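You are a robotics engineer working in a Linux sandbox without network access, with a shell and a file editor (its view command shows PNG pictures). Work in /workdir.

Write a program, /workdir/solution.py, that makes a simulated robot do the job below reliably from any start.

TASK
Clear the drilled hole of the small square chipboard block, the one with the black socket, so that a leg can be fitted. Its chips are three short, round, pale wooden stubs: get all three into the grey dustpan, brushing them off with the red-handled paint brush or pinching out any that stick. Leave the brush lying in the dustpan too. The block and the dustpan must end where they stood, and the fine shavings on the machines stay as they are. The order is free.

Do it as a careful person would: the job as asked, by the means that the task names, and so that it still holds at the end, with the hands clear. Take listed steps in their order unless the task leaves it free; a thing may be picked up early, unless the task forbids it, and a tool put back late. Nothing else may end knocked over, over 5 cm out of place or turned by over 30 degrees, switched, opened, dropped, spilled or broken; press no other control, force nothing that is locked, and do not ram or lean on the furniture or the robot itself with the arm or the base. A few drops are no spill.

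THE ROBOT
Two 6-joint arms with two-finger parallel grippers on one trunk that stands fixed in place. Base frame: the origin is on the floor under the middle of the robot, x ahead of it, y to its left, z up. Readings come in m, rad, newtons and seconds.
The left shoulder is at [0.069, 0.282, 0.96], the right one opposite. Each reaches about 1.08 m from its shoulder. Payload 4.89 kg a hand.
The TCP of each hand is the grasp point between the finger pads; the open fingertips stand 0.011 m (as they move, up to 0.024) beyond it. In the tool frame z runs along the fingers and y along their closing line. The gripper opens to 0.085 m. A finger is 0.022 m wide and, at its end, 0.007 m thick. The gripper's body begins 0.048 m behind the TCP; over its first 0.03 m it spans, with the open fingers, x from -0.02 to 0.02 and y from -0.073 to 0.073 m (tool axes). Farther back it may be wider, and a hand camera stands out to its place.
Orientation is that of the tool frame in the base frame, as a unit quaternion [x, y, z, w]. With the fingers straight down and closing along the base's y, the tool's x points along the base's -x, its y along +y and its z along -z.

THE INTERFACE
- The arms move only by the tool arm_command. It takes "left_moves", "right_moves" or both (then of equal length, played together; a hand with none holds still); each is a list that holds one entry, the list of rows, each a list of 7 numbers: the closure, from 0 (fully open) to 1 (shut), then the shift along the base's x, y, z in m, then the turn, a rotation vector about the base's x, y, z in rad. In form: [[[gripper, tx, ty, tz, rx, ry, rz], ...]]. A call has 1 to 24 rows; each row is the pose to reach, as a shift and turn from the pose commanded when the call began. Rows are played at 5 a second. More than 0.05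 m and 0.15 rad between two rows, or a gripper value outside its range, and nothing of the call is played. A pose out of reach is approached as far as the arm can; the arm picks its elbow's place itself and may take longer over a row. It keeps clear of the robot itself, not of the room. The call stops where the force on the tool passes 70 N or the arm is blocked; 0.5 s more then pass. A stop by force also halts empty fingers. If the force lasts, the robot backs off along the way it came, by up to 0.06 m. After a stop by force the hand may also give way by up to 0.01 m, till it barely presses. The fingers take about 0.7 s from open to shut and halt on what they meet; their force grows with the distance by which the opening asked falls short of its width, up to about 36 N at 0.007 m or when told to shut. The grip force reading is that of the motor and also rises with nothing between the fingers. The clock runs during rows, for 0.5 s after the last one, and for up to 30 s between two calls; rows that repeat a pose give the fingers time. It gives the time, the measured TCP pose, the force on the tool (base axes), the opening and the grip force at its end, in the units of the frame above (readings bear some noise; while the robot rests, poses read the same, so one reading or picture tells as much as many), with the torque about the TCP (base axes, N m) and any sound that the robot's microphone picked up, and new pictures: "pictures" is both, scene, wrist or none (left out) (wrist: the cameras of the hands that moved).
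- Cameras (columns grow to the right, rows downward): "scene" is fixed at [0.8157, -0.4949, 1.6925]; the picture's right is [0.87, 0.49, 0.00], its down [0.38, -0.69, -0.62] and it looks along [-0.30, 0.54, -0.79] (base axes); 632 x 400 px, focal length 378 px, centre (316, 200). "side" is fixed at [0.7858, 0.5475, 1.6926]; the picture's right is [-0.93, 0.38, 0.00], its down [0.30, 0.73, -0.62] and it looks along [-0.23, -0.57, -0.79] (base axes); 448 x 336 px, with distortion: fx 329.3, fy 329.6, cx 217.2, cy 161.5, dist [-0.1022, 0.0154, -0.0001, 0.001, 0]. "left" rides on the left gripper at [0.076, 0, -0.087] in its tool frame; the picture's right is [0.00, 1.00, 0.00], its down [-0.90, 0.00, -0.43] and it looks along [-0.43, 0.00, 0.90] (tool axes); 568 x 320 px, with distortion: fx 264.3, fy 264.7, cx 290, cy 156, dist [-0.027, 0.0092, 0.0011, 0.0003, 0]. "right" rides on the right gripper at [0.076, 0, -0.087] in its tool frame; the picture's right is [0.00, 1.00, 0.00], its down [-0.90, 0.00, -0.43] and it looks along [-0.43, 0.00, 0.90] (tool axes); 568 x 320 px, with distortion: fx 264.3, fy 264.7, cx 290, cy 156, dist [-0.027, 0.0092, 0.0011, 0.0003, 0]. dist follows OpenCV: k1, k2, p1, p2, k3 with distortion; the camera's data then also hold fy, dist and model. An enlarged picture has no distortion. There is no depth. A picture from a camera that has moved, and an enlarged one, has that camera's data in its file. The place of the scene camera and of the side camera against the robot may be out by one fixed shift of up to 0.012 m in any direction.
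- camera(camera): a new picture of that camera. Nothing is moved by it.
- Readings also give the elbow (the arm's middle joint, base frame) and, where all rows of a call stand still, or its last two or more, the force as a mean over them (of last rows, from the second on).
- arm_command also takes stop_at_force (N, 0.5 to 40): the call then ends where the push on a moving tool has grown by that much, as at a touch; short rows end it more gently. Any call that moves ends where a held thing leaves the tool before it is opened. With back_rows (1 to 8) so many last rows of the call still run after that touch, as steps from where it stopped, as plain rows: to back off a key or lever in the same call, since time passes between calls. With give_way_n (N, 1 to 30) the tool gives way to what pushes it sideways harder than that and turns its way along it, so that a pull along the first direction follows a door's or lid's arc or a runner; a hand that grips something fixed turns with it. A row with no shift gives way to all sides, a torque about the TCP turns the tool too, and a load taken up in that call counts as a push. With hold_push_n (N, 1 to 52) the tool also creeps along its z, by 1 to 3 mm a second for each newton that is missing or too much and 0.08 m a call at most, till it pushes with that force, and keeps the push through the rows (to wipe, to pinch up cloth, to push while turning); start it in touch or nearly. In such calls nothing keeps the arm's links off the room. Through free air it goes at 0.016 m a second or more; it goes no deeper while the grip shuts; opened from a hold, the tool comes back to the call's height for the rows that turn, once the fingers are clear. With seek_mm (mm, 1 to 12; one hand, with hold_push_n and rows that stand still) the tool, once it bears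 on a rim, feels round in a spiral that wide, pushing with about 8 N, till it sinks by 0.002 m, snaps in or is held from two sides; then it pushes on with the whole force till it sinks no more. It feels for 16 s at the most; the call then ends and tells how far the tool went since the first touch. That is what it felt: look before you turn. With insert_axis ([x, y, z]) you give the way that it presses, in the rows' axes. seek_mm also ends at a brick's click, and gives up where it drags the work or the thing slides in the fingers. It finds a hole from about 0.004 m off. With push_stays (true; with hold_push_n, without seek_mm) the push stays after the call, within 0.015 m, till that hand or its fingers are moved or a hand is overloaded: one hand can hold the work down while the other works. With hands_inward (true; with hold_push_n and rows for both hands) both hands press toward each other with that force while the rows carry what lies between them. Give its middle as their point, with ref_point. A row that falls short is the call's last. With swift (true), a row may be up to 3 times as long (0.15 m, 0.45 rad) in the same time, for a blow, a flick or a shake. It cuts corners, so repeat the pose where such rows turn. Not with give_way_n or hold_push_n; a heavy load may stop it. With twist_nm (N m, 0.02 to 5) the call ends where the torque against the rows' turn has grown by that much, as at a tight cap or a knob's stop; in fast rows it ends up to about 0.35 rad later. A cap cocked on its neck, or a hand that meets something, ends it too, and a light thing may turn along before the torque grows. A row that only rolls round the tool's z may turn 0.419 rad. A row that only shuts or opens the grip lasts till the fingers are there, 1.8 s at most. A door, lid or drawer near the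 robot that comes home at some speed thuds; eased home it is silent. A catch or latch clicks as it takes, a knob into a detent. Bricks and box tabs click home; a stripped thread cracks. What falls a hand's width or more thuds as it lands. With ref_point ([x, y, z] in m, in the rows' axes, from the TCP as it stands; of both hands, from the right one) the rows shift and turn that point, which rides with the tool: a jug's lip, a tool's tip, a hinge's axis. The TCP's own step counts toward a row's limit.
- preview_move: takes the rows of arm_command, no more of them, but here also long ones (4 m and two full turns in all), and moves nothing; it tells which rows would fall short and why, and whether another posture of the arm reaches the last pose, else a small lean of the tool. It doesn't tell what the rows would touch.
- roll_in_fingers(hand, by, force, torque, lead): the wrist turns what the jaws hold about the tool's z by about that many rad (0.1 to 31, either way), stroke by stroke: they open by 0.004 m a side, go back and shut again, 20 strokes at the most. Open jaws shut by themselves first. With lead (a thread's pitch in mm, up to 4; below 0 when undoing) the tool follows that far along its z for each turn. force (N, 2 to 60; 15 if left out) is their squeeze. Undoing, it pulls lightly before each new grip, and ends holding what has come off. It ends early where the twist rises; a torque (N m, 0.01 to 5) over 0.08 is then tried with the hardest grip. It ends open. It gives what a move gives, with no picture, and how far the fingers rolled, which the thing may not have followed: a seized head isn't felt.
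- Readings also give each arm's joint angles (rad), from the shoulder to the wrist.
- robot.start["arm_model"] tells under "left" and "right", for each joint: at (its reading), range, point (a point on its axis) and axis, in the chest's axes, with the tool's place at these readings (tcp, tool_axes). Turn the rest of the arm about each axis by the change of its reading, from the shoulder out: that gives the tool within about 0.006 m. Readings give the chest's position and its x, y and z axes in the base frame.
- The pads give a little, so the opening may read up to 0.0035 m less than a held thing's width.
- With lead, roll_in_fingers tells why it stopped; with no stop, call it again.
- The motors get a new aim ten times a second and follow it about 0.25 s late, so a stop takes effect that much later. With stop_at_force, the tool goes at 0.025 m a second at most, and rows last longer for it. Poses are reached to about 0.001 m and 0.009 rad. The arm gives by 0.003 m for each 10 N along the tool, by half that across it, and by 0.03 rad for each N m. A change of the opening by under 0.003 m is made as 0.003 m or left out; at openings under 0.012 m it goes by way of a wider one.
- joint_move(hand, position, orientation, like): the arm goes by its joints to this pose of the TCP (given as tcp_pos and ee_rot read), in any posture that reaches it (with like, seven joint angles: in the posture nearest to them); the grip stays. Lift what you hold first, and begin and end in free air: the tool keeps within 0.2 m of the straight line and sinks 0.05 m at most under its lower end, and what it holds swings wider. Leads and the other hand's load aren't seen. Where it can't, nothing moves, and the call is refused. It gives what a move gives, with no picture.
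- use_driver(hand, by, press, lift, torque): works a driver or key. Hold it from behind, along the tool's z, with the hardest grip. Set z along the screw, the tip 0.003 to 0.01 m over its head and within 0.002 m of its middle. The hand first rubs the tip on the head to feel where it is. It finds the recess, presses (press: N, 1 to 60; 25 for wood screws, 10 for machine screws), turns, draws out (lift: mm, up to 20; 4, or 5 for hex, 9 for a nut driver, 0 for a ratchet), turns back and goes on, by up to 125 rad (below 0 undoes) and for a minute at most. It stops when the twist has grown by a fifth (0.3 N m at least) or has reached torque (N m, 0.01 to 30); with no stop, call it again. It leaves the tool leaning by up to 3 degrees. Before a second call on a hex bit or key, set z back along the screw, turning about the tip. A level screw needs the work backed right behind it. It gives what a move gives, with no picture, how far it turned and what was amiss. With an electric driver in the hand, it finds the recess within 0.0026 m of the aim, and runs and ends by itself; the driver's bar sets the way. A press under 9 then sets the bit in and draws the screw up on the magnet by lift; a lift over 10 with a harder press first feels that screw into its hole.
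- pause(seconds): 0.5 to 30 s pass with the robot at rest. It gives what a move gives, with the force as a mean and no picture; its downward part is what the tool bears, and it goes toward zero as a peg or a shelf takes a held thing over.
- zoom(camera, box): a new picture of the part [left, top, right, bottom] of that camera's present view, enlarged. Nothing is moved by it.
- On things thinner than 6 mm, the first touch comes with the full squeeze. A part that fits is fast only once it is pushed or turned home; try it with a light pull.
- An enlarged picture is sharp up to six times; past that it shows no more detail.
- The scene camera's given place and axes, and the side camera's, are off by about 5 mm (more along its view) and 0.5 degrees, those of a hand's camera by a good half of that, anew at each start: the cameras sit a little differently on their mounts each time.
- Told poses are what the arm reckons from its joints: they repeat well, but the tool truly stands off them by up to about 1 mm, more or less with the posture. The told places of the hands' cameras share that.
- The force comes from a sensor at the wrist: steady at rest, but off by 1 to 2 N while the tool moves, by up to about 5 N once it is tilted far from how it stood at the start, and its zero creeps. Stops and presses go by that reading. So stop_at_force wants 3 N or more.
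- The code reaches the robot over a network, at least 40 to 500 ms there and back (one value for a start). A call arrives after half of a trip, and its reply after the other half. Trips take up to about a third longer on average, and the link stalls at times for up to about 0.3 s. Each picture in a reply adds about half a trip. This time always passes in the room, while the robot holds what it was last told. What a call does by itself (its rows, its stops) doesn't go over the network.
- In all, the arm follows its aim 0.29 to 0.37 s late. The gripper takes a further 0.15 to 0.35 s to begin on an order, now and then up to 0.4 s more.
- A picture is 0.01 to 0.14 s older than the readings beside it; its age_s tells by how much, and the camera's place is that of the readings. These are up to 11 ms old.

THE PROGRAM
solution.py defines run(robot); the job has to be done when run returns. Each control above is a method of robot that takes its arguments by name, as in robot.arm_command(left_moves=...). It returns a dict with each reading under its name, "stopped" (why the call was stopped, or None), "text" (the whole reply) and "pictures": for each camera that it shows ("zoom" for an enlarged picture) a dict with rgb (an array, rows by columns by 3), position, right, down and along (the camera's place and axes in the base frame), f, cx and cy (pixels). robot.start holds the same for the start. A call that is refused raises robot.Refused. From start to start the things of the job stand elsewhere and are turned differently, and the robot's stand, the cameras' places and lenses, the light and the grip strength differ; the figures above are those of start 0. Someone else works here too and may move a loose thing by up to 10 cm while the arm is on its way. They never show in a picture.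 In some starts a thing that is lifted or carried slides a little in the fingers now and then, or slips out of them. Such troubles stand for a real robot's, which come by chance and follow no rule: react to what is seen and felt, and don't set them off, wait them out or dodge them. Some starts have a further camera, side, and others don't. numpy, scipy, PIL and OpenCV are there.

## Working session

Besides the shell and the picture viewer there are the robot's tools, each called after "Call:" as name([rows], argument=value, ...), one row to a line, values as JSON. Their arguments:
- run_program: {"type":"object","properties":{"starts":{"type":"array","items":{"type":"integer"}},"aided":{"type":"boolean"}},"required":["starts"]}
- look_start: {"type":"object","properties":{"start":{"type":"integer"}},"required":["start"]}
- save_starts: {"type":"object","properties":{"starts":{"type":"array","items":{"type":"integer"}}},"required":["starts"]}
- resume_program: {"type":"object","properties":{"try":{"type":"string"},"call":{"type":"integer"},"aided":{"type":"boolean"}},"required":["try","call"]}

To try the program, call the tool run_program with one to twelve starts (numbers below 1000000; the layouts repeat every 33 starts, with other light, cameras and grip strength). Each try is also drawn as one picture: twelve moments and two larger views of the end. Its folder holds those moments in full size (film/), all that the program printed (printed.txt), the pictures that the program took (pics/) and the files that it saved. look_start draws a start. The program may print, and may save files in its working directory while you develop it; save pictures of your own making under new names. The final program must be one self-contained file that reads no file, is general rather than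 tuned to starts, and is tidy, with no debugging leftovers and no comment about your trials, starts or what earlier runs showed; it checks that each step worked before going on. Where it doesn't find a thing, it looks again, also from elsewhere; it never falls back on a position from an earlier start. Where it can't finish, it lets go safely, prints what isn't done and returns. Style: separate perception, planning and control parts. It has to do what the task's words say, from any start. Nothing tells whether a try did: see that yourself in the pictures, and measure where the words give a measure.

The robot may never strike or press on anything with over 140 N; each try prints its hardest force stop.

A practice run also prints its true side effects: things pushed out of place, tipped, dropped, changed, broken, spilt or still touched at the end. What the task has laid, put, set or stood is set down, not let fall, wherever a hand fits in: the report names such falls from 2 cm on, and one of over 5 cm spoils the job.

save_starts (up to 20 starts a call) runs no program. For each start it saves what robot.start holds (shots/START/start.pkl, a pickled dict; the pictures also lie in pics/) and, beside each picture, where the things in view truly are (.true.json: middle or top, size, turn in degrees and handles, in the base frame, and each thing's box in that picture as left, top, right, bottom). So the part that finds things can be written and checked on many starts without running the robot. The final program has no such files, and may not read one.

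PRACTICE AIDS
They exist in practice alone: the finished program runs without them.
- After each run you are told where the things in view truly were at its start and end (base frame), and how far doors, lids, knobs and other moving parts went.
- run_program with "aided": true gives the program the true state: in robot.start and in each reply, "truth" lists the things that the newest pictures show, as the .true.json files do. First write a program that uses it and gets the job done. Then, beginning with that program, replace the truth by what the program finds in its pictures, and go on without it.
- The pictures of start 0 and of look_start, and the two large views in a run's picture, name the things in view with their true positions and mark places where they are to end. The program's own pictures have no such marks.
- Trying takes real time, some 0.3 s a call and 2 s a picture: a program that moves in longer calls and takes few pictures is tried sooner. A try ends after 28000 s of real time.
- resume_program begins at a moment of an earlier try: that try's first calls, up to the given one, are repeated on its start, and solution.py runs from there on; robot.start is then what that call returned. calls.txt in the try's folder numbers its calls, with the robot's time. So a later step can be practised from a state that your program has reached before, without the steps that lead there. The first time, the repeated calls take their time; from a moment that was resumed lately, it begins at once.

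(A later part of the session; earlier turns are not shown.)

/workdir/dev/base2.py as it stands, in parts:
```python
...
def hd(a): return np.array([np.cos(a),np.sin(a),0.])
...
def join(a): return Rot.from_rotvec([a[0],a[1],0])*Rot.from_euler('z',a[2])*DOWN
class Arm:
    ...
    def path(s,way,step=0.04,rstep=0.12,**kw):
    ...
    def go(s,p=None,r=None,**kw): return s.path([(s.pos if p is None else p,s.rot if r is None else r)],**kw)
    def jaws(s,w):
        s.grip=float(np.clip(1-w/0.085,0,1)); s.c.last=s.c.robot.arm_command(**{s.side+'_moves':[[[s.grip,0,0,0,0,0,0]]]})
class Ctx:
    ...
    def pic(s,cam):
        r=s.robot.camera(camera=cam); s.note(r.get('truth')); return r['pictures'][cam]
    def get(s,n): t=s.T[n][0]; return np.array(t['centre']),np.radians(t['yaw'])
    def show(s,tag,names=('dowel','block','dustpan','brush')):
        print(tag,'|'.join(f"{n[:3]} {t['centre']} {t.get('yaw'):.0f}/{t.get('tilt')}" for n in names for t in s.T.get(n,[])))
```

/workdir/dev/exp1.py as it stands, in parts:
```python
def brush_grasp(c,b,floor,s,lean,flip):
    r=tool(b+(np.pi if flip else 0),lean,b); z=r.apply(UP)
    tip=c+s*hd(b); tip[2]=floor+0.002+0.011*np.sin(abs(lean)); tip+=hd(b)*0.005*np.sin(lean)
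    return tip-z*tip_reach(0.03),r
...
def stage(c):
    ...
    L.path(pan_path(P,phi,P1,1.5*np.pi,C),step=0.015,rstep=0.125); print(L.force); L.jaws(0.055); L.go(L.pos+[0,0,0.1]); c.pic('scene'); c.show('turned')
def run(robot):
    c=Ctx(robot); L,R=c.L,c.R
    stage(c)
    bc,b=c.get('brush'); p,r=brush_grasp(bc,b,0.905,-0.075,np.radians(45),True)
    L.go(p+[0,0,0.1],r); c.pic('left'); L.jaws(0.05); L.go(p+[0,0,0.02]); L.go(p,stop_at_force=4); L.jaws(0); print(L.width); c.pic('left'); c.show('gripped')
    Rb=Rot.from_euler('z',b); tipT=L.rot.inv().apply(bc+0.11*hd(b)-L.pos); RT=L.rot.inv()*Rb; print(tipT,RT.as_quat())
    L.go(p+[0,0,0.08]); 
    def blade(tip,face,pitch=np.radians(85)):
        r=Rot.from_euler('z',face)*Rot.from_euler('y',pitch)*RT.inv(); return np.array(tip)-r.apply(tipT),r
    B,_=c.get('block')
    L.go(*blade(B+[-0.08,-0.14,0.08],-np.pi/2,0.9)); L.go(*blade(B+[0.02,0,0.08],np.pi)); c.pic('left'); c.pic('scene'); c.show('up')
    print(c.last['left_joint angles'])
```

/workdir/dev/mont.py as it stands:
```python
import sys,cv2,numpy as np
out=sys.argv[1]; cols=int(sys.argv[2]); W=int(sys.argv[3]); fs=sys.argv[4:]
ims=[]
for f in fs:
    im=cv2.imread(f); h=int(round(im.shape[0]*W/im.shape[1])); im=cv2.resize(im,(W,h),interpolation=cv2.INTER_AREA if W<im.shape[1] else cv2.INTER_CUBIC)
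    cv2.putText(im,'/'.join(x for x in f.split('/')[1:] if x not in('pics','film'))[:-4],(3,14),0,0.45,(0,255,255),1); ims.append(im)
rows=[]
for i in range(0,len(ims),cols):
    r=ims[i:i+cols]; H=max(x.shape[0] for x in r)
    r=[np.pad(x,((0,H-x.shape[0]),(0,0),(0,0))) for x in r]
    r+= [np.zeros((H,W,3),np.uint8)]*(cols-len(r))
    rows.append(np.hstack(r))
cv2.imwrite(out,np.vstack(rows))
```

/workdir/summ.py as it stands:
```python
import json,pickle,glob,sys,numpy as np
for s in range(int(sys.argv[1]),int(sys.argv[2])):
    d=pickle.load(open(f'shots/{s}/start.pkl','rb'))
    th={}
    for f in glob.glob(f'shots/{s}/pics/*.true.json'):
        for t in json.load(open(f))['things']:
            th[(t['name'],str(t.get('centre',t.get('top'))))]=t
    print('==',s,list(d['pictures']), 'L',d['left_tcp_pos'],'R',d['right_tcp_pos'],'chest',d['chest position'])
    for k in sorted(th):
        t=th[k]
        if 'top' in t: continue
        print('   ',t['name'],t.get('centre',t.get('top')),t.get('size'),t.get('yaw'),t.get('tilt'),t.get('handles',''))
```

```bash
cd /workdir; python3 dev/mont.py pics/a.png 2 800 shots/6/pics/000_scene.png shots/6/pics/000_side.png shots/32/pics/000_scene.png shots/15/pics/000_scene.png; python3 summ.py 6 7; python3 summ.py 32 33
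```

```text
== 6 ['scene', 'right', 'left', 'side'] L [0.5605, 0.4429, 1.2117] R [0.3868, -0.0333, 1.1952] chest [0.0001, -0.0, 0.9601]
    dustpan [0.67, 0.117, 0.932] [0.343, 0.245, 0.064] -90.0 0 [[0.67, 0.235, 0.949]]
    hinge borer lever [0.842, 0.663, 1.445] None None None [[0.727, 0.66, 1.51]]
    hinge borer switch [0.932, 0.55, 0.994] None None None [[0.926, 0.55, 0.991]]
    leg block [0.72, 0.389, 0.909] [0.12, 0.11, 0.018] -90.0 0 
    leg socket [0.72, 0.389, 0.925] None None None 
    oil brush [0.838, -0.126, 0.908] [0.22, 0.051, 0.017] -179.0 0 [[0.902, -0.125, 0.908]]
    wooden dowel [0.68, 0.389, 0.923] [0.04, 0.01, 0.01] -90.0 0 
    wooden dowel [0.72, 0.349, 0.923] [0.04, 0.01, 0.01] -90.0 0 
    wooden dowel [0.72, 0.389, 0.939] [0.04, 0.01, 0.01] -90.0 0 
== 32 ['scene', 'right', 'left', 'side'] L [0.5785, 0.452, 1.1652] R [0.4733, -0.033, 1.1799] chest [-0.0001, -0.0, 0.9599]
    dustpan [0.72, 0.088, 0.932] [0.343, 0.245, 0.064] -90.0 0 [[0.72, 0.206, 0.949]]
    hinge borer switch [0.982, 0.55, 0.994] None None None [[0.976, 0.55, 0.991]]
    leg block [0.77, 0.36, 0.909] [0.12, 0.11, 0.018] -90.0 0 
    leg socket [0.77, 0.36, 0.925] None None None 
    oil brush [0.712, -0.133, 0.908] [0.22, 0.051, 0.017] -5.0 0 [[0.648, -0.128, 0.908]]
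    wooden dowel [0.73, 0.36, 0.923] [0.04, 0.01, 0.01] -90.0 0 
    wooden dowel [0.77, 0.32, 0.923] [0.04, 0.01, 0.01] -90.0 0 
    wooden dowel [0.77, 0.36, 0.939] [0.04, 0.01, 0.01] -90.0 0 
```

View /workdir/pics/a.png

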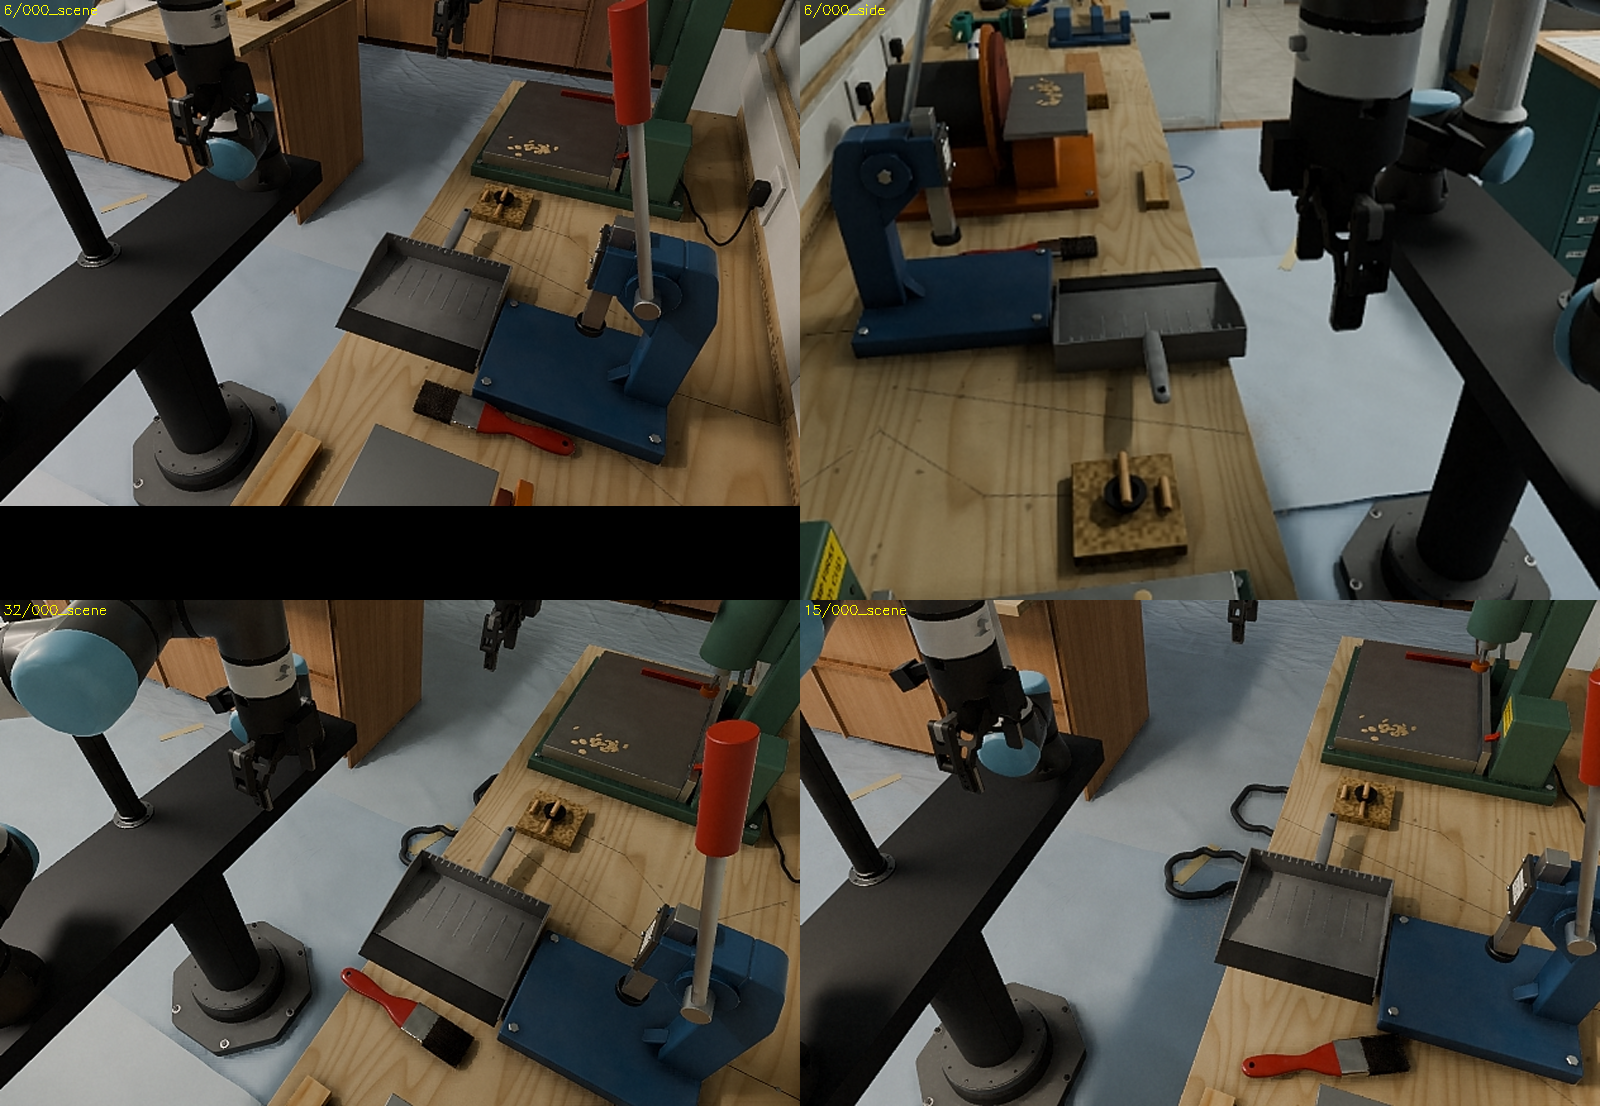

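```bash
cd /workdir; python3 - <<'E'
s=open('dev/exp1.py').read()
s=s[:s.index('def run(robot)')]
s+='''
def run(robot):
    c=Ctx(robot); L,R=c.L,c.R
    stage(c)
    bc,b=c.get('brush'); p,r=brush_grasp(bc,b,0.905,-0.035,np.radians(45),True)
    L.go(p+[0,0,0.1],r); c.pic('left'); L.jaws(0.05); L.go(p+[0,0,0.02]); L.go(p,stop_at_force=4); L.jaws(0); print(L.width); c.pic('left'); c.show('gripped')
    bc,b=c.get('brush')
    Rb=Rot.from_euler('z',b); tipT=L.rot.inv().apply(bc+0.11*hd(b)-L.pos); RT=L.rot.inv()*Rb; print(tipT.tolist(),RT.as_quat().tolist())
    L.go(p+[0,0,0.05]); 
    def blade(tip,face,pitch=np.radians(90)):
        r=Rot.from_euler('z',np.radians(face))*Rot.from_euler('y',pitch)*RT.inv(); return np.array(tip)-r.apply(tipT),r
    B,_=c.get('block'); B[2]=0
    L.path([blade(B+[-0.02,-0.18,0.97],315,t) for t in np.linspace(0,np.pi/2,9)][1:])
    L.path([blade(B+[-0.02,-0.18+0.12*k,0.97],315-225*k) for k in np.linspace(0,1,16)][1:])
    c.pic('left'); c.pic('scene'); c.show('up')
    print(c.last['left_joint angles'])
'''
open('dev/exp3.py','w').write(s)
E
cat dev/base2.py dev/exp3.py > solution.py
```

```text
(no output)
```

Call:
run_program(starts=[24], aided=true)

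```text
start 24: the program ran to its end; ended at 67 s after 37 calls; force stops 0; side effects: oil brush tipped; dustpan was pushed out of place; oil brush is still touched; picture: runs/014_start24/film.png
truly, at the start (base frame, m): wooden dowel middle [0.72, 0.316, 0.939], turned -90.0 degrees; dustpan top [0.67, 0.006, 0.905], turned -90.0 degrees; wooden dowel middle [0.72, 0.276, 0.923], turned -90.0 degrees; wooden dowel middle [0.68, 0.316, 0.923], turned -90.0 degrees; oil brush middle [0.68, -0.219, 0.908], turned -17.0 degrees; dustpan middle [0.67, 0.044, 0.932], turned -90.0 degrees; pine filler strip middle [0.615, -0.404, 0.909], turned -93.0 degrees; leg socket middle [0.72, 0.316, 0.925], slid to 0.0 (shut 0.0, open 0.012); leg block middle [0.72, 0.316, 0.909], turned -90.0 degrees; arbor press ram middle [0.93, -0.1, 1.102], slid to -0.0 (shut 0.0, open 0.068); arbor press lever middle [0.911, -0.154, 1.315], turned to -0.0 degrees (shut 0.0, open 70.0)
truly, at the end (base frame, m): wooden dowel middle [0.72, 0.316, 0.939], turned -90.0 degrees; dustpan top [0.668, 0.119, 0.905], turned 90.0 degrees; wooden dowel middle [0.72, 0.276, 0.923], turned -90.0 degrees; wooden dowel middle [0.68, 0.316, 0.923], turned -90.0 degrees; oil brush middle [0.681, 0.156, 1.077], turned -42.0 degrees; dustpan middle [0.668, 0.081, 0.932], turned 90.0 degrees; leg socket middle [0.72, 0.316, 0.925], slid to 0.0 (shut 0.0, open 0.012); leg block middle [0.72, 0.316, 0.909], turned -90.0 degrees; pine filler strip middle [0.615, -0.404, 0.909], turned -93.0 degrees; arbor press ram middle [0.93, -0.1, 1.102], slid to -0.0 (shut 0.0, open 0.068); hinge borer switch middle [0.932, 0.45, 0.994], turned to -0.0 degrees (shut 0.0, open 50.0); arbor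 press lever middle [0.911, -0.154, 1.315], turned to -0.0 degrees (shut 0.0, open 70.0)
truly, parts that move: leg socket slides from 0 (shut) to 12 (open) mm: 0 at the start, 0 to 0 on the way, 0 at the end; arbor press ram slides from 0 (shut) to 68 (open) mm: -0 at the start, -0 to -0 on the way, -0 at the end; arbor press lever turns from 0 (shut) to 70 (open) degrees: -0 at the start, -0 to -0 on the way, -0 at the end; disc sander switch turns from 0 (shut) to 50 (open) degrees: -0 at the start, -0 to -0 on the way, -0 at the end; sanding disc turns from 0 (shut) to 360 (open) degrees: 0 at the start, 0 to 0 on the way, 0 at the end; hinge borer switch turns from 0 (shut) to 50 (open) degrees: -0 at the start, -0 to -0 on the way, -0 at the end
staged dow [0.72, 0.316, 0.939] -90/0|dow [0.72, 0.276, 0.923] -90/0|dow [0.68, 0.316, 0.923] -90/0|blo [0.72, 0.316, 0.909] -90/0|dus [0.67, 0.044, 0.932] -90/0|bru [0.675, -0.026, 0.913] 135/2
[-1.4 -1.5  3.3]
turned dow [0.72, 0.316, 0.939] -90/0|dow [0.72, 0.276, 0.923] -90/0|dow [0.68, 0.316, 0.923] -90/0|blo [0.72, 0.316, 0.909] -90/0|dus [0.668, 0.081, 0.932] 90/0|bru [0.668, 0.152, 0.913] -47/2
0.0235
gripped dow [0.72, 0.316, 0.939] -90/0|dow [0.72, 0.276, 0.923] -90/0|dow [0.68, 0.316, 0.923] -90/0|blo [0.72, 0.316, 0.909] -90/0|dus [0.668, 0.081, 0.932] 90/0|bru [0.668, 0.152, 0.913] -47/2
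[0.09861260245651927, -0.00042056240906422317, 0.12458551095904796] [-0.9245235479280851, 0.0024883895431474516, -0.38111525558334347, -0.0010859123307886411]
short left [0.7134 0.1227 1.1278] [0.6859 0.1499 1.1268] 0.242 [-1.4  1.8 -1.4] [0.297, 1.009, 0.0, 0.044, 0.56, 1.819, 2.717]
short left [0.6824 0.1908 1.1278] [0.686  0.1504 1.1267] 2.009 [-1.7  2.4 -1.8] [0.3, 1.018, 0.0, 0.028, 0.552, 1.827, 2.712]
up dow [0.72, 0.316, 0.939] -90/0|dow [0.72, 0.276, 0.923] -90/0|dow [0.68, 0.316, 0.923] -90/0|blo [0.72, 0.316, 0.909] -90/0|dus [0.668, 0.081, 0.932] 90/0|bru [0.681, 0.156, 1.077] -42/78
[0.3, 1.018, 0.0, 0.028, 0.552, 1.827, 2.712]
```

```bash
cd /workdir; tail -9 runs/014_start24/calls.txt; cat > dev/exp4.py <<'E'
def run(robot):
    class W: pass
    w=W(); w.start=robot.pause(seconds=0.5); w.arm_command=robot.arm_command; w.camera=robot.camera
    c=Ctx(w); L,R=c.L,c.R
    tipT=np.array([0.09861260245651927, -0.00042056240906422317, 0.12458551095904796]); RT=Rot.from_quat([-0.9245235479280851, 0.0024883895431474516, -0.38111525558334347, -0.0010859123307886411])
    B=np.array([0.72,0.316,0])
    def blade(tip,face,pitch=90):
        r=Rot.from_euler('z',np.radians(face))*Rot.from_euler('y',np.radians(pitch))*RT.inv(); return B+np.array(tip)-r.apply(tipT),r
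    L.path([blade([0.02,-0.23,0.97],315,t) for t in (15,30,45)])
    L.path([blade([0.02-0.02*k,-0.23+0.19*k,0.98],315-225*k,45) for k in np.linspace(0,1,16)][1:]); c.pic('left')
    L.go(*blade([0.09,0.03,1.0],90,45)); c.pic('left')
    L.go(*blade([0.0,0.0,0.98],90,70)); c.pic('left')
    L.go(*blade([-0.049,0.045,0.96],90)); c.pic('left'); c.pic('scene'); c.show('up'); print(c.last['left_joint angles'])
    L.go(*blade([-0.049,0.045,0.93],90)); L.go(*blade([-0.049,0.045,0.91],90),stop_at_force=3); print(L.pos+L.rot.apply(tipT)-B,L.force); c.pic('left')
    L.go(*blade([-0.049,0.045,0.95],90)); c.pic('scene'); c.show('up')
E
cat dev/base2.py dev/exp4.py > solution.py
```

```text
29 56.9 s arm_command
30 58.4 s arm_command
31 60.5 s arm_command
32 60.6 s camera
33 61.7 s arm_command
34 65.5 s arm_command
35 66.4 s arm_command
36 66.5 s camera
37 66.6 s camera
```

Call:
resume_program(try="runs/014_start24", call=33, aided=true)

```text
start 24: the program ran to its end; ended at 84 s after 17 calls; force stops 0; side effects: oil brush tipped; dustpan was pushed out of place; oil brush is still touched; picture: runs/015_start24/film.png
truly, at the start (base frame, m): wooden dowel middle [0.72, 0.316, 0.939], turned -90.0 degrees; dustpan top [0.67, 0.006, 0.905], turned -90.0 degrees; wooden dowel middle [0.72, 0.276, 0.923], turned -90.0 degrees; wooden dowel middle [0.68, 0.316, 0.923], turned -90.0 degrees; oil brush middle [0.68, -0.219, 0.908], turned -17.0 degrees; dustpan middle [0.67, 0.044, 0.932], turned -90.0 degrees; pine filler strip middle [0.615, -0.404, 0.909], turned -93.0 degrees; leg socket middle [0.72, 0.316, 0.925], slid to 0.0 (shut 0.0, open 0.012); leg block middle [0.72, 0.316, 0.909], turned -90.0 degrees; arbor press ram middle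 [0.93, -0.1, 1.102], slid to -0.0 (shut 0.0, open 0.068); arbor press lever middle [0.911, -0.154, 1.315], turned to -0.0 degrees (shut 0.0, open 70.0)
truly, at the end (base frame, m): wooden dowel middle [0.72, 0.316, 0.939], turned -90.0 degrees; dustpan top [0.668, 0.119, 0.905], turned 90.0 degrees; wooden dowel middle [0.72, 0.276, 0.923], turned -90.0 degrees; wooden dowel middle [0.68, 0.316, 0.923], turned -90.0 degrees; oil brush middle [0.67, 0.36, 1.062], turned -103.0 degrees; leg socket middle [0.72, 0.316, 0.925], slid to 0.0 (shut 0.0, open 0.012); leg block middle [0.72, 0.316, 0.909], turned -90.0 degrees; hinge borer switch middle [0.932, 0.45, 0.994], turned to -0.0 degrees (shut 0.0, open 50.0); dustpan middle [0.668, 0.081, 0.932], turned 90.0 degrees; pine filler strip middle [0.615, -0.404, 0.909], turned -93.0 degrees; cup bit middle [0.895, 0.64, 1.05], turned to 0.0 degrees (shut 0.0, open 360.0); hinge borer head middle [0.903, 0.64, 1.212], slid to -0.0 (shut 0.0, open 0.075); hinge borer lever middle [0.842, 0.563, 1.445], turned to -0.0 degrees (shut 0.0, open 45.0); arbor press ram middle [0.93, -0.1, 1.102], slid to -0.0 (shut 0.0, open 0.068); arbor press lever middle [0.911, -0.154, 1.315], turned to -0.0 degrees (shut 0.0, open 70.0); hinge borer clamp middle [0.92, 0.75, 1.13], turned to 75.0 degrees (shut 0.0, open 75.0)
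truly, parts that move: leg socket slides from 0 (shut) to 12 (open) mm: 0 at the start, 0 to 0 on the way, 0 at the end; arbor press ram slides from 0 (shut) to 68 (open) mm: -0 at the start, -0 to -0 on the way, -0 at the end; arbor press lever turns from 0 (shut) to 70 (open) degrees: -0 at the start, -0 to -0 on the way, -0 at the end; disc sander switch turns from 0 (shut) to 50 (open) degrees: -0 at the start, -0 to -0 on the way, -0 at the end; sanding disc turns from 0 (shut) to 360 (open) degrees: 0 at the start, 0 to 0 on the way, 0 at the end; hinge borer switch turns from 0 (shut) to 50 (open) degrees: -0 at the start, -0 to -0 on the way, -0 at the end; cup bit turns from 0 (shut) to 360 (open) degrees: 0 at the start, 0 to 0 on the way, 0 at the end; hinge borer head slides from 0 (shut) to 75 (open) mm: -0 at the start, -0 to -0 on the way, -0 at the end
up dow [0.72, 0.316, 0.939] -90/0|dow [0.72, 0.276, 0.923] -90/0|dow [0.68, 0.316, 0.923] -90/0|blo [0.72, 0.316, 0.909] -90/0|dus [0.668, 0.081, 0.932] 90/0|bru [0.671, 0.36, 1.072] -89/92
[-0.428, 0.307, 0.0, 1.358, 1.265, 0.873, -2.161]
STOP left stopped in row 1 (left hand): the force on the tool changed by as much as was asked; the c [0.6712 0.3794 1.0742] [ 0.9 -1.5 -0.7]
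[-0.04854299  0.04482085  0.91639974] [ 0.9 -1.5 -0.7]
up dow [0.72, 0.316, 0.939] -90/0|dow [0.72, 0.276, 0.923] -90/0|dow [0.68, 0.316, 0.923] -90/0|blo [0.72, 0.316, 0.909] -90/0|dus [0.668, 0.081, 0.932] 90/0|bru [0.67, 0.36, 1.061] -103/92
```

```bash
cd /workdir; ls runs/015_start24/pics/*.png; tail -4 runs/015_start24/calls.txt; python3 dev/mont.py pics/a.png 3 568 runs/014_start24/pics/032_left.png $(ls runs/015_start24/pics/*.png | tail -8)
```

```text
runs/015_start24/pics/049_left.png
runs/015_start24/pics/052_left.png
runs/015_start24/pics/054_left.png
runs/015_start24/pics/056_left.png
runs/015_start24/pics/057_scene.png
runs/015_start24/pics/060_left.png
runs/015_start24/pics/062_scene.png
47 83.1 s arm_command
48 83.2 s camera
49 84.1 s arm_command
50 84.2 s camera[ WARN:0@0.009] global loadsave.cpp:275 findDecoder imread_('runs/014_start24/pics/032_left.png'): can't open/read file: check file path/integrity
Traceback (most recent call last):
  File "/workdir/dev/mont.py", line 5, in <module>
    im=cv2.imread(f); h=int(round(im.shape[0]*W/im.shape[1])); im=cv2.resize(im,(W,h),interpolation=cv2.INTER_AREA if W<im.shape[1] else cv2.INTER_CUBIC)
                                  ^^^^^^^^
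AttributeError: 'NoneType' object has no attribute 'shape'
```

View /workdir/pics/a.png

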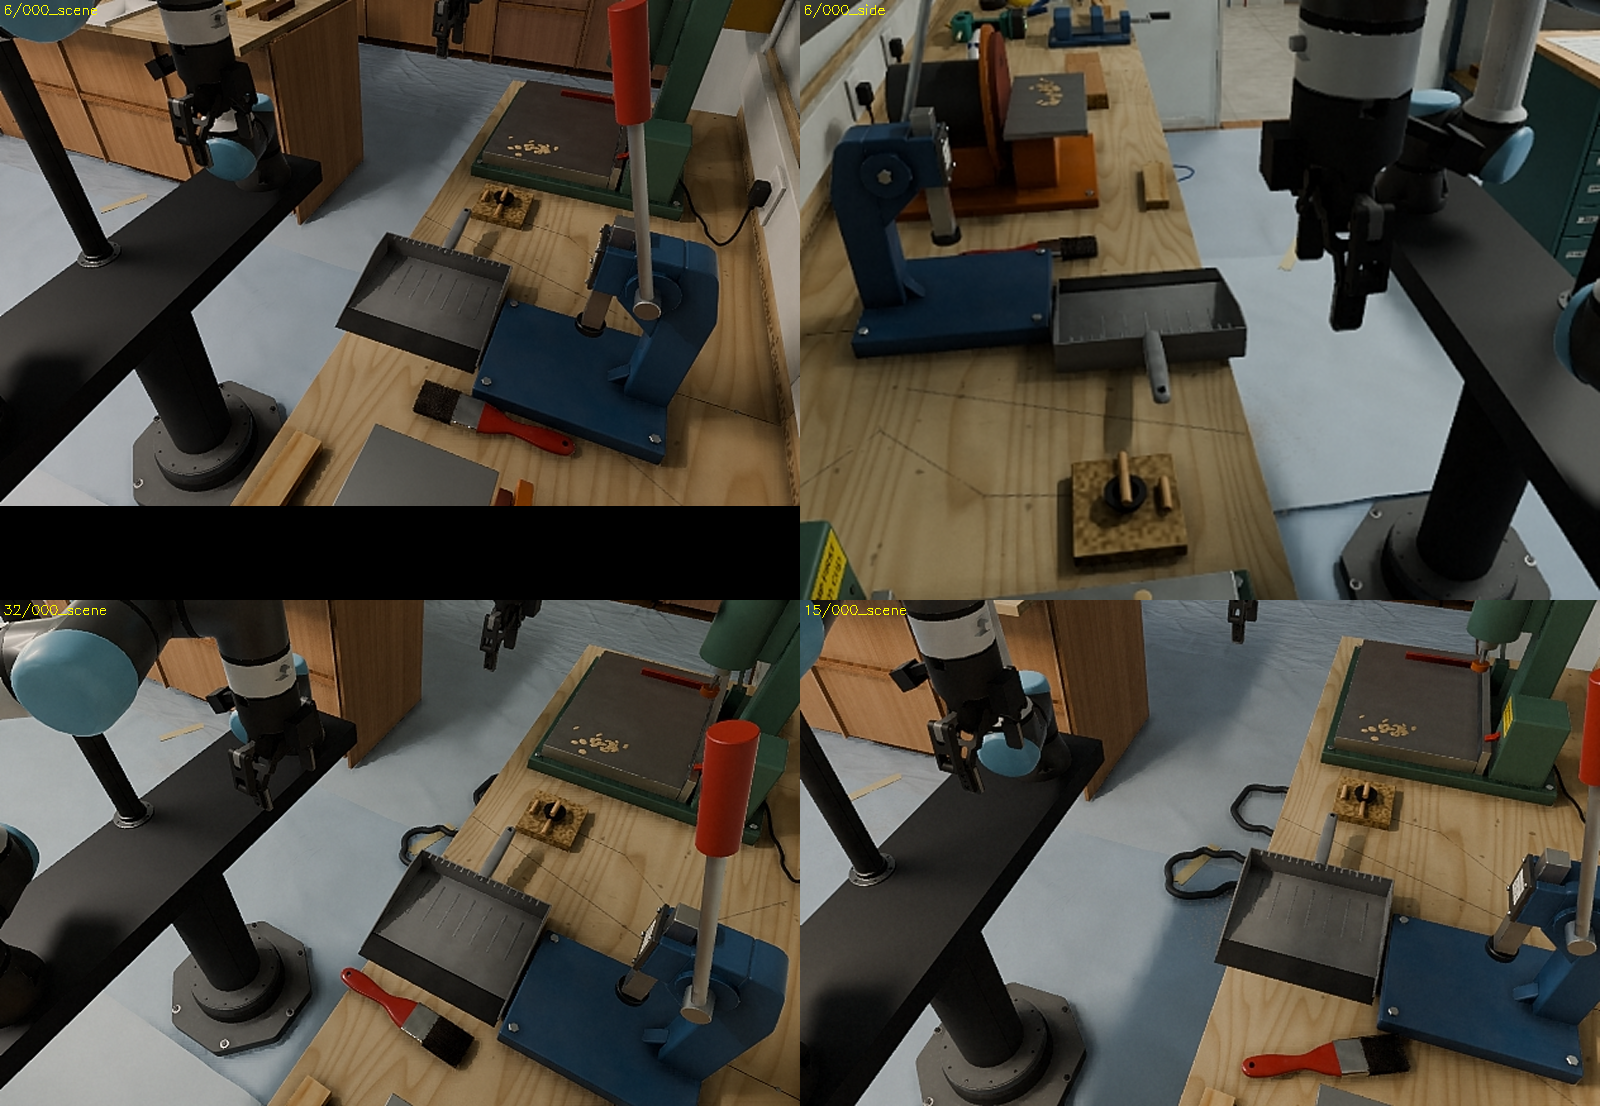

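```bash
cd /workdir; ls runs/014_start24/pics/*.png; python3 dev/mont.py pics/a.png 3 568 $(ls runs/014_start24/pics/*left.png | tail -3 | head -2) $(ls runs/015_start24/pics/*.png | tail -8)
```

```text
runs/014_start24/pics/000_left.png
runs/014_start24/pics/000_right.png
runs/014_start24/pics/000_scene.png
runs/014_start24/pics/000_side.png
runs/014_start24/pics/001_scene.png
runs/014_start24/pics/003_right.png
runs/014_start24/pics/005_right.png
runs/014_start24/pics/018_scene.png
runs/014_start24/pics/032_scene.png
runs/014_start24/pics/034_left.png
runs/014_start24/pics/040_left.png
runs/014_start24/pics/045_left.png
runs/014_start24/pics/046_scene.png
```

View /workdir/pics/a.png

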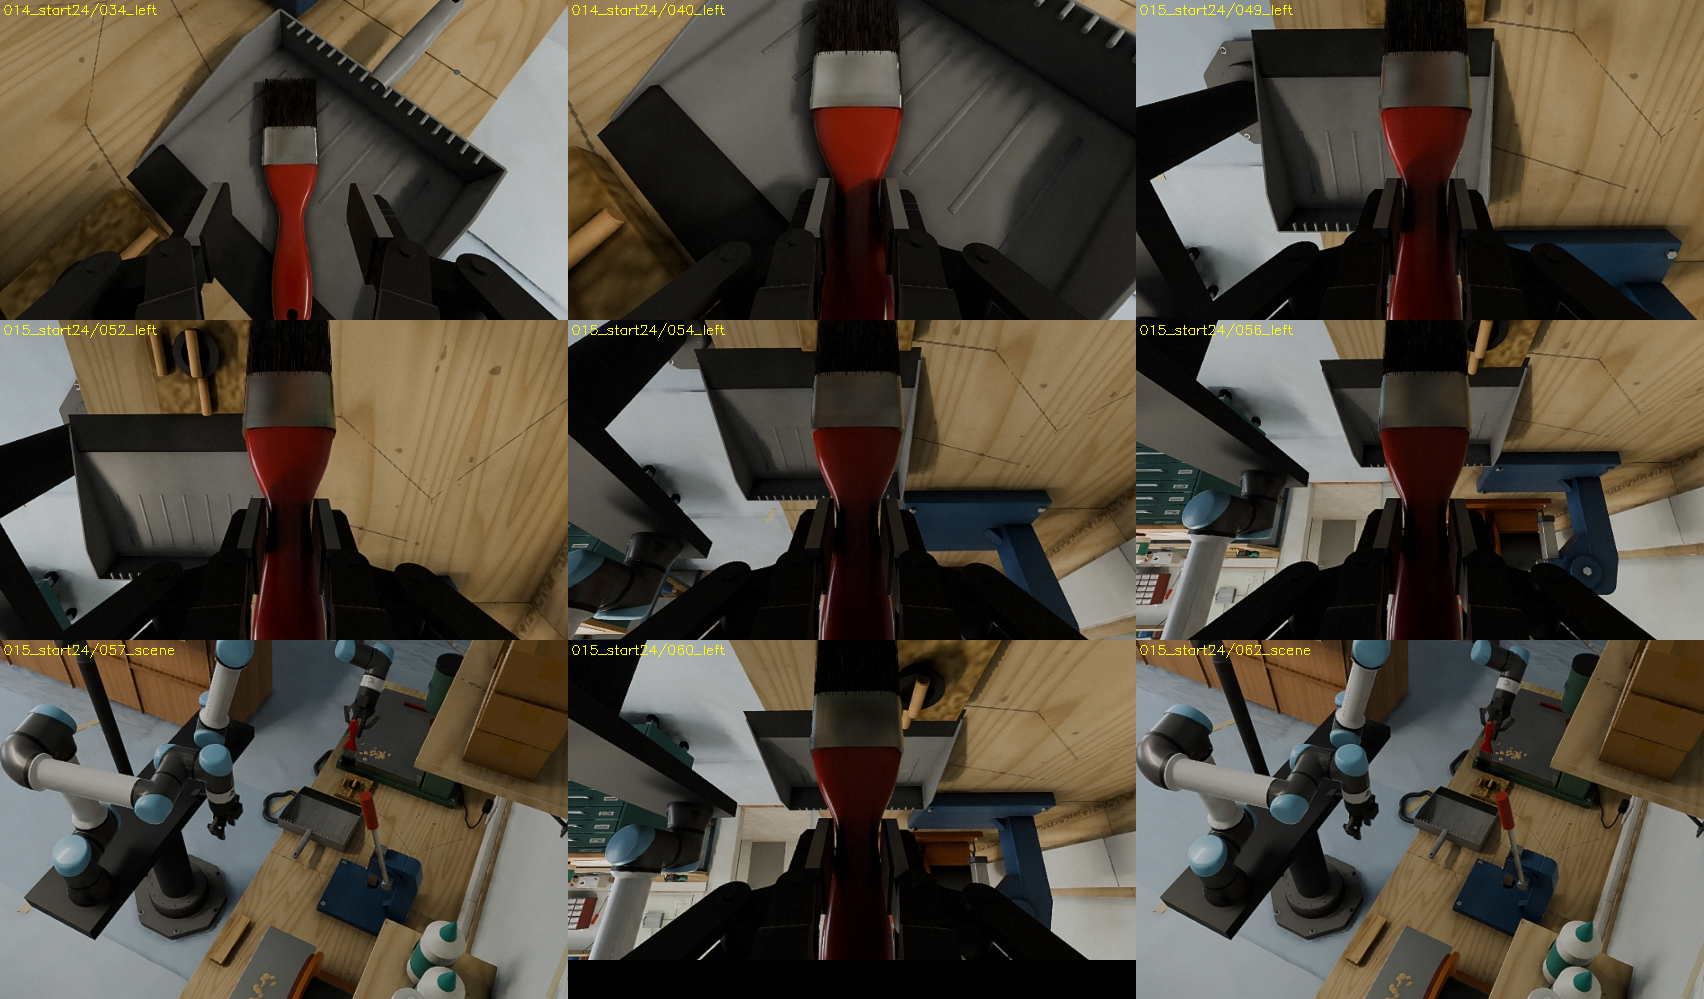

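```bash
cd /workdir; cat > dev/strk.py <<'E'
def run(robot):
    class W: pass
    w=W(); w.start=robot.pause(seconds=0.5); w.arm_command=robot.arm_command; w.camera=robot.camera
    c=Ctx(w); L,R=c.L,c.R
    tipT=np.array([0.09861260245651927, -0.00042056240906422317, 0.12458551095904796]); RT=Rot.from_quat([-0.9245235479280851, 0.0024883895431474516, -0.38111525558334347, -0.0010859123307886411])
    B=np.array([0.72,0.316,0])
    def blade(tip,face,pitch=90):
        r=Rot.from_euler('z',np.radians(face))*Rot.from_euler('y',np.radians(pitch))*RT.inv(); return B+np.array(tip)-r.apply(tipT),r
    def Z(tag):
        c.T.pop('dowel',None); c.pic('scene')
        print(tag.ljust(6),' | '.join('%4.0f %4.0f %3.0f y%4.0f t%s'%(*((np.array(t['centre'])-B-[0,0,0.9])*1000),t['yaw'],t['tilt']) for t in c.T.get('dowel',[])),'  blk',c.T['block'][0]['centre'][:2],'pan',c.T['dustpan'][0]['centre'][:2],'tilt',c.T['brush'][0]['tilt'])
    def stroke(tag,a,b,z,face,v,pitch=90,z1=None):
        z1=z if z1 is None else z1
        L.go(*blade([*a,0.955],face,pitch)); L.go(*blade([*a,z],face,pitch))
        L.go(*blade([*b,z1],face,pitch),step=v/5,**({'swift':True} if v>0.25 else {})); L.go(*blade([*b,0.955],face,pitch)); Z(tag)
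    def line(n,d,a,b):
        d=np.radians(d); return [tuple((n*hd(d+np.pi/2)+t*hd(d))[:2]) for t in (a,b)]
    SCRIPT
E
mk(){ python3 - "$1" <<'E'
import sys
s=open('dev/base2.py').read()+open('dev/strk.py').read().replace('SCRIPT',sys.argv[1].replace('\n','\n    '))
open('solution.py','w').write(s)
E
}; declare -f mk > dev/mk.sh
mk "stroke('F',(-0.049,0.05),(-0.049,-0.098),0.9205,90,0.25)
stroke('S',*line(0.05,215,-0.03,0.09),0.9205,215,0.2)
stroke('T',(0,0.07),(0,-0.128),0.9365,90,0.25)
stroke('in',(-0.03,-0.071),(-0.03,-0.17),0.907,90,0.1)
stroke('in2',(-0.075,-0.071),(-0.075,-0.17),0.907,90,0.1)"
```

```text
(no output)
```

Call:
resume_program(try="runs/015_start24", call=50, aided=true)

```text
start 24: the program ran to its end; ended at 119 s after 26 calls; force stops 0; side effects: oil brush tipped; dustpan was pushed out of place; oil brush is still touched; picture: runs/016_start24/film.png
truly, at the start (base frame, m): wooden dowel middle [0.72, 0.316, 0.939], turned -90.0 degrees; dustpan top [0.67, 0.006, 0.905], turned -90.0 degrees; wooden dowel middle [0.72, 0.276, 0.923], turned -90.0 degrees; wooden dowel middle [0.68, 0.316, 0.923], turned -90.0 degrees; oil brush middle [0.68, -0.219, 0.908], turned -17.0 degrees; dustpan middle [0.67, 0.044, 0.932], turned -90.0 degrees; pine filler strip middle [0.615, -0.404, 0.909], turned -93.0 degrees; leg socket middle [0.72, 0.316, 0.925], slid to 0.0 (shut 0.0, open 0.012); leg block middle [0.72, 0.316, 0.909], turned -90.0 degrees; arbor press ram middle [0.93, -0.1, 1.102], slid to -0.0 (shut 0.0, open 0.068); arbor press lever middle [0.911, -0.154, 1.315], turned to -0.0 degrees (shut 0.0, open 70.0)
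truly, at the end (base frame, m): wooden dowel middle [0.725, 0.22, 0.905], turned 86.0 degrees; dustpan top [0.663, 0.064, 0.905], turned 88.0 degrees; wooden dowel middle [0.682, 0.267, 0.923], turned -107.0 degrees; wooden dowel middle [0.679, 0.166, 0.911], turned -95.0 degrees; oil brush middle [0.645, 0.158, 1.069], turned 90.0 degrees; dustpan middle [0.661, 0.027, 0.932], turned 88.0 degrees; leg socket middle [0.72, 0.316, 0.925], slid to 0.0 (shut 0.0, open 0.012); leg block middle [0.72, 0.316, 0.909], turned -90.0 degrees; pine filler strip middle [0.615, -0.404, 0.909], turned -93.0 degrees; arbor press ram middle [0.93, -0.1, 1.102], slid to -0.0 (shut 0.0, open 0.068); hinge borer switch middle [0.932, 0.45, 0.994], turned to -0.0 degrees (shut 0.0, open 50.0); arbor press lever middle [0.911, -0.154, 1.315], turned to -0.0 degrees (shut 0.0, open 70.0)
truly, parts that move: leg socket slides from 0 (shut) to 12 (open) mm: 0 at the start, 0 to 0 on the way, 0 at the end; arbor press ram slides from 0 (shut) to 68 (open) mm: -0 at the start, -0 to -0 on the way, -0 at the end; arbor press lever turns from 0 (shut) to 70 (open) degrees: -0 at the start, -0 to -0 on the way, -0 at the end; hinge borer switch turns from 0 (shut) to 50 (open) degrees: -0 at the start, -0 to -0 on the way, -0 at the end; cup bit turns from 0 (shut) to 360 (open) degrees: 0 at the start, 0 to 0 on the way, 0 at the end; hinge borer head slides from 0 (shut) to 75 (open) mm: -0 at the start, -0 to -0 on the way, -0 at the end; hinge borer lever turns from 0 (shut) to 45 (open) degrees: -0 at the start, -0 to -0 on the way, -0 at the end; hinge borer clamp turns from 0 (shut) to 75 (open) degrees: 75 at the start, 75 to 75 on the way, 75 at the end
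F         0    0  39 y -90 t0 |    0  -40  23 y -90 t0 |  -39  -95  11 y -93 t10   blk [0.72, 0.316] pan [0.668, 0.081] tilt 92
S         0    0  39 y -90 t0 |  -41  -46  23 y-121 t180 |  -39  -95  11 y -93 t10   blk [0.72, 0.316] pan [0.668, 0.081] tilt 92
T         4  -85   9 y  87 t47 |  -41  -46  23 y-121 t180 |  -39  -95  11 y -93 t10   blk [0.72, 0.316] pan [0.668, 0.081] tilt 92
in        5  -96   5 y  86 t46 |  -41  -46  23 y-121 t180 |  -41 -150  11 y -95 t10   blk [0.72, 0.316] pan [0.661, 0.027] tilt 77
short left [0.6449 0.2639 1.0648] [0.6449 0.2626 1.0692] 0.008 [-0.9 -3.  10.8] [-0.258, 0.229, 0.0, 1.628, 1.604, 0.806, -1.934]
short left [0.6449 0.1649 1.0648] [0.6449 0.1655 1.0607] 0.007 [ 0.6 -1.4 -2.4] [-0.087, 0.253, 0.0, 1.656, 1.82, 0.791, -1.696]
in2       5  -96   5 y  86 t46 |  -38  -49  23 y-107 t180 |  -41 -150  11 y -95 t10   blk [0.72, 0.316] pan [0.661, 0.027] tilt 72
```

```bash
cd /workdir; . dev/mk.sh
mk "stroke('F',(-0.049,0.05),(-0.049,-0.149),0.9205,90,0.5)
stroke('S1',(0.025,-0.0495),(-0.03,-0.0495),0.9205,180,0.04)
stroke('S2',(-0.049,0.05),(-0.049,-0.149),0.9205,90,0.5)
stroke('T',(0,0.06),(0,-0.139),0.9365,90,0.5)"
```

```text
(no output)
```

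Call:
resume_program(try="runs/015_start24", call=50, aided=true)

```text
start 24: the program ran to its end; ended at 109 s after 21 calls; force stops 0; side effects: oil brush tipped; dustpan was pushed out of place; oil brush is still touched; picture: runs/017_start24/film.png
truly, at the start (base frame, m): wooden dowel middle [0.72, 0.316, 0.939], turned -90.0 degrees; dustpan top [0.67, 0.006, 0.905], turned -90.0 degrees; wooden dowel middle [0.72, 0.276, 0.923], turned -90.0 degrees; wooden dowel middle [0.68, 0.316, 0.923], turned -90.0 degrees; oil brush middle [0.68, -0.219, 0.908], turned -17.0 degrees; dustpan middle [0.67, 0.044, 0.932], turned -90.0 degrees; pine filler strip middle [0.615, -0.404, 0.909], turned -93.0 degrees; leg socket middle [0.72, 0.316, 0.925], slid to 0.0 (shut 0.0, open 0.012); leg block middle [0.72, 0.316, 0.909], turned -90.0 degrees; arbor press ram middle [0.93, -0.1, 1.102], slid to -0.0 (shut 0.0, open 0.068); arbor press lever middle [0.911, -0.154, 1.315], turned to -0.0 degrees (shut 0.0, open 70.0)
truly, at the end (base frame, m): wooden dowel middle [0.716, 0.221, 0.911], turned -103.0 degrees; dustpan top [0.668, 0.119, 0.905], turned 90.0 degrees; wooden dowel middle [0.694, 0.152, 0.909], turned -87.0 degrees; wooden dowel middle [0.671, 0.109, 0.909], turned -122.0 degrees; oil brush middle [0.721, 0.176, 1.067], turned -86.0 degrees; dustpan middle [0.668, 0.081, 0.932], turned 90.0 degrees; leg socket middle [0.72, 0.316, 0.925], slid to 0.0 (shut 0.0, open 0.012); leg block middle [0.72, 0.316, 0.909], turned -90.0 degrees; pine filler strip middle [0.615, -0.404, 0.909], turned -93.0 degrees; hinge borer switch middle [0.932, 0.45, 0.994], turned to -0.0 degrees (shut 0.0, open 50.0); arbor press ram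 middle [0.93, -0.1, 1.102], slid to -0.0 (shut 0.0, open 0.068); arbor press lever middle [0.911, -0.154, 1.315], turned to -0.0 degrees (shut 0.0, open 70.0)
truly, parts that move: leg socket slides from 0 (shut) to 12 (open) mm: 0 at the start, 0 to 0 on the way, 0 at the end; arbor press ram slides from 0 (shut) to 68 (open) mm: -0 at the start, -0 to -0 on the way, -0 at the end; arbor press lever turns from 0 (shut) to 70 (open) degrees: -0 at the start, -0 to -0 on the way, -0 at the end; hinge borer switch turns from 0 (shut) to 50 (open) degrees: -0 at the start, -0 to -0 on the way, -0 at the end; cup bit turns from 0 (shut) to 360 (open) degrees: 0 at the start, 0 to 0 on the way, 0 at the end; hinge borer head slides from 0 (shut) to 75 (open) mm: -0 at the start, -0 to -0 on the way, -0 at the end; hinge borer lever turns from 0 (shut) to 45 (open) degrees: -0 at the start, -0 to -0 on the way, -0 at the end; hinge borer clamp turns from 0 (shut) to 75 (open) degrees: 75 at the start, 75 to 75 on the way, 75 at the end
F         0    0  39 y -90 t0 |    0  -40  23 y -90 t0 |  -40 -141   9 y -98 t46   blk [0.72, 0.316] pan [0.668, 0.081] tilt 92
S1        0    0  39 y -90 t0 |  -33  -40  23 y -90 t0 |  -40 -141   9 y -98 t46   blk [0.72, 0.316] pan [0.668, 0.081] tilt 92
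S2        0    0  39 y -90 t0 |  -26 -164   9 y -87 t0 |  -49 -207   9 y-122 t46   blk [0.72, 0.316] pan [0.668, 0.081] tilt 92
T        -4  -95  11 y-103 t48 |  -26 -164   9 y -87 t0 |  -49 -207   9 y-122 t46   blk [0.72, 0.316] pan [0.668, 0.081] tilt 92
```

```bash
cd /workdir; . dev/mk.sh
mk "stroke('F',(-0.049,0.05),(-0.049,-0.179),0.9205,90,0.58)
stroke('T1',(0.03,0),(-0.035,0),0.9365,180,0.17)
stroke('T2',(-0.049,0.05),(-0.049,-0.179),0.9205,90,0.58)
stroke('S1',(0.025,-0.0495),(-0.03,-0.0495),0.9205,180,0.06)
stroke('S2',(-0.049,0.02),(-0.049,-0.179),0.9205,90,0.5)"
```

```text
(no output)
```

Call:
resume_program(try="runs/015_start24", call=50, aided=true)

```text
start 24: the program ran to its end; ended at 119 s after 26 calls; force stops 0; side effects: oil brush tipped; dustpan was pushed out of place; oil brush is still touched; picture: runs/018_start24/film.png
truly, at the start (base frame, m): wooden dowel middle [0.72, 0.316, 0.939], turned -90.0 degrees; dustpan top [0.67, 0.006, 0.905], turned -90.0 degrees; wooden dowel middle [0.72, 0.276, 0.923], turned -90.0 degrees; wooden dowel middle [0.68, 0.316, 0.923], turned -90.0 degrees; oil brush middle [0.68, -0.219, 0.908], turned -17.0 degrees; dustpan middle [0.67, 0.044, 0.932], turned -90.0 degrees; pine filler strip middle [0.615, -0.404, 0.909], turned -93.0 degrees; leg socket middle [0.72, 0.316, 0.925], slid to 0.0 (shut 0.0, open 0.012); leg block middle [0.72, 0.316, 0.909], turned -90.0 degrees; arbor press ram middle [0.93, -0.1, 1.102], slid to -0.0 (shut 0.0, open 0.068); arbor press lever middle [0.911, -0.154, 1.315], turned to -0.0 degrees (shut 0.0, open 70.0)
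truly, at the end (base frame, m): wooden dowel middle [0.626, 0.315, 0.905], turned -89.0 degrees; dustpan top [0.668, 0.119, 0.905], turned 90.0 degrees; wooden dowel middle [0.683, 0.216, 0.912], turned -93.0 degrees; wooden dowel middle [0.685, 0.166, 0.909], turned -97.0 degrees; oil brush middle [0.671, 0.136, 1.067], turned -94.0 degrees; dustpan middle [0.668, 0.081, 0.932], turned 90.0 degrees; leg socket middle [0.72, 0.316, 0.925], slid to 0.0 (shut 0.0, open 0.012); leg block middle [0.72, 0.316, 0.909], turned -90.0 degrees; pine filler strip middle [0.615, -0.404, 0.909], turned -93.0 degrees; arbor press ram middle [0.93, -0.1, 1.102], slid to -0.0 (shut 0.0, open 0.068); hinge borer switch middle [0.932, 0.45, 0.994], turned to -0.0 degrees (shut 0.0, open 50.0); arbor press lever middle [0.911, -0.154, 1.315], turned to -0.0 degrees (shut 0.0, open 70.0)
truly, parts that move: leg socket slides from 0 (shut) to 12 (open) mm: 0 at the start, 0 to 0 on the way, 0 at the end; arbor press ram slides from 0 (shut) to 68 (open) mm: -0 at the start, -0 to -0 on the way, -0 at the end; arbor press lever turns from 0 (shut) to 70 (open) degrees: -0 at the start, -0 to -0 on the way, -0 at the end; hinge borer switch turns from 0 (shut) to 50 (open) degrees: -0 at the start, -0 to -0 on the way, -0 at the end; cup bit turns from 0 (shut) to 360 (open) degrees: 0 at the start, 0 to 0 on the way, 0 at the end; hinge borer head slides from 0 (shut) to 75 (open) mm: -0 at the start, -0 to -0 on the way, -0 at the end; hinge borer lever turns from 0 (shut) to 45 (open) degrees: -0 at the start, -0 to -0 on the way, -0 at the end; hinge borer clamp turns from 0 (shut) to 75 (open) degrees: 75 at the start, 75 to 75 on the way, 75 at the end
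F         0    0  39 y -90 t0 |    0  -40  23 y -90 t0 |  -35 -143   9 y-100 t90   blk [0.72, 0.316] pan [0.668, 0.081] tilt 92
T1      -94   -1   5 y -89 t180 |    0  -40  23 y -90 t0 |  -35 -143   9 y-100 t90   blk [0.72, 0.316] pan [0.668, 0.081] tilt 92
T2      -94   -1   5 y -89 t180 |    0  -40  23 y -90 t0 |  -35 -143   9 y-100 t90   blk [0.72, 0.316] pan [0.668, 0.081] tilt 92
S1      -94   -1   5 y -89 t180 |  -35  -40  23 y -90 t4 |  -35 -143   9 y-100 t90   blk [0.72, 0.316] pan [0.668, 0.081] tilt 92
S2      -94   -1   5 y -89 t180 |  -37 -100  12 y -93 t47 |  -35 -150   9 y -97 t90   blk [0.72, 0.316] pan [0.668, 0.081] tilt 91
```

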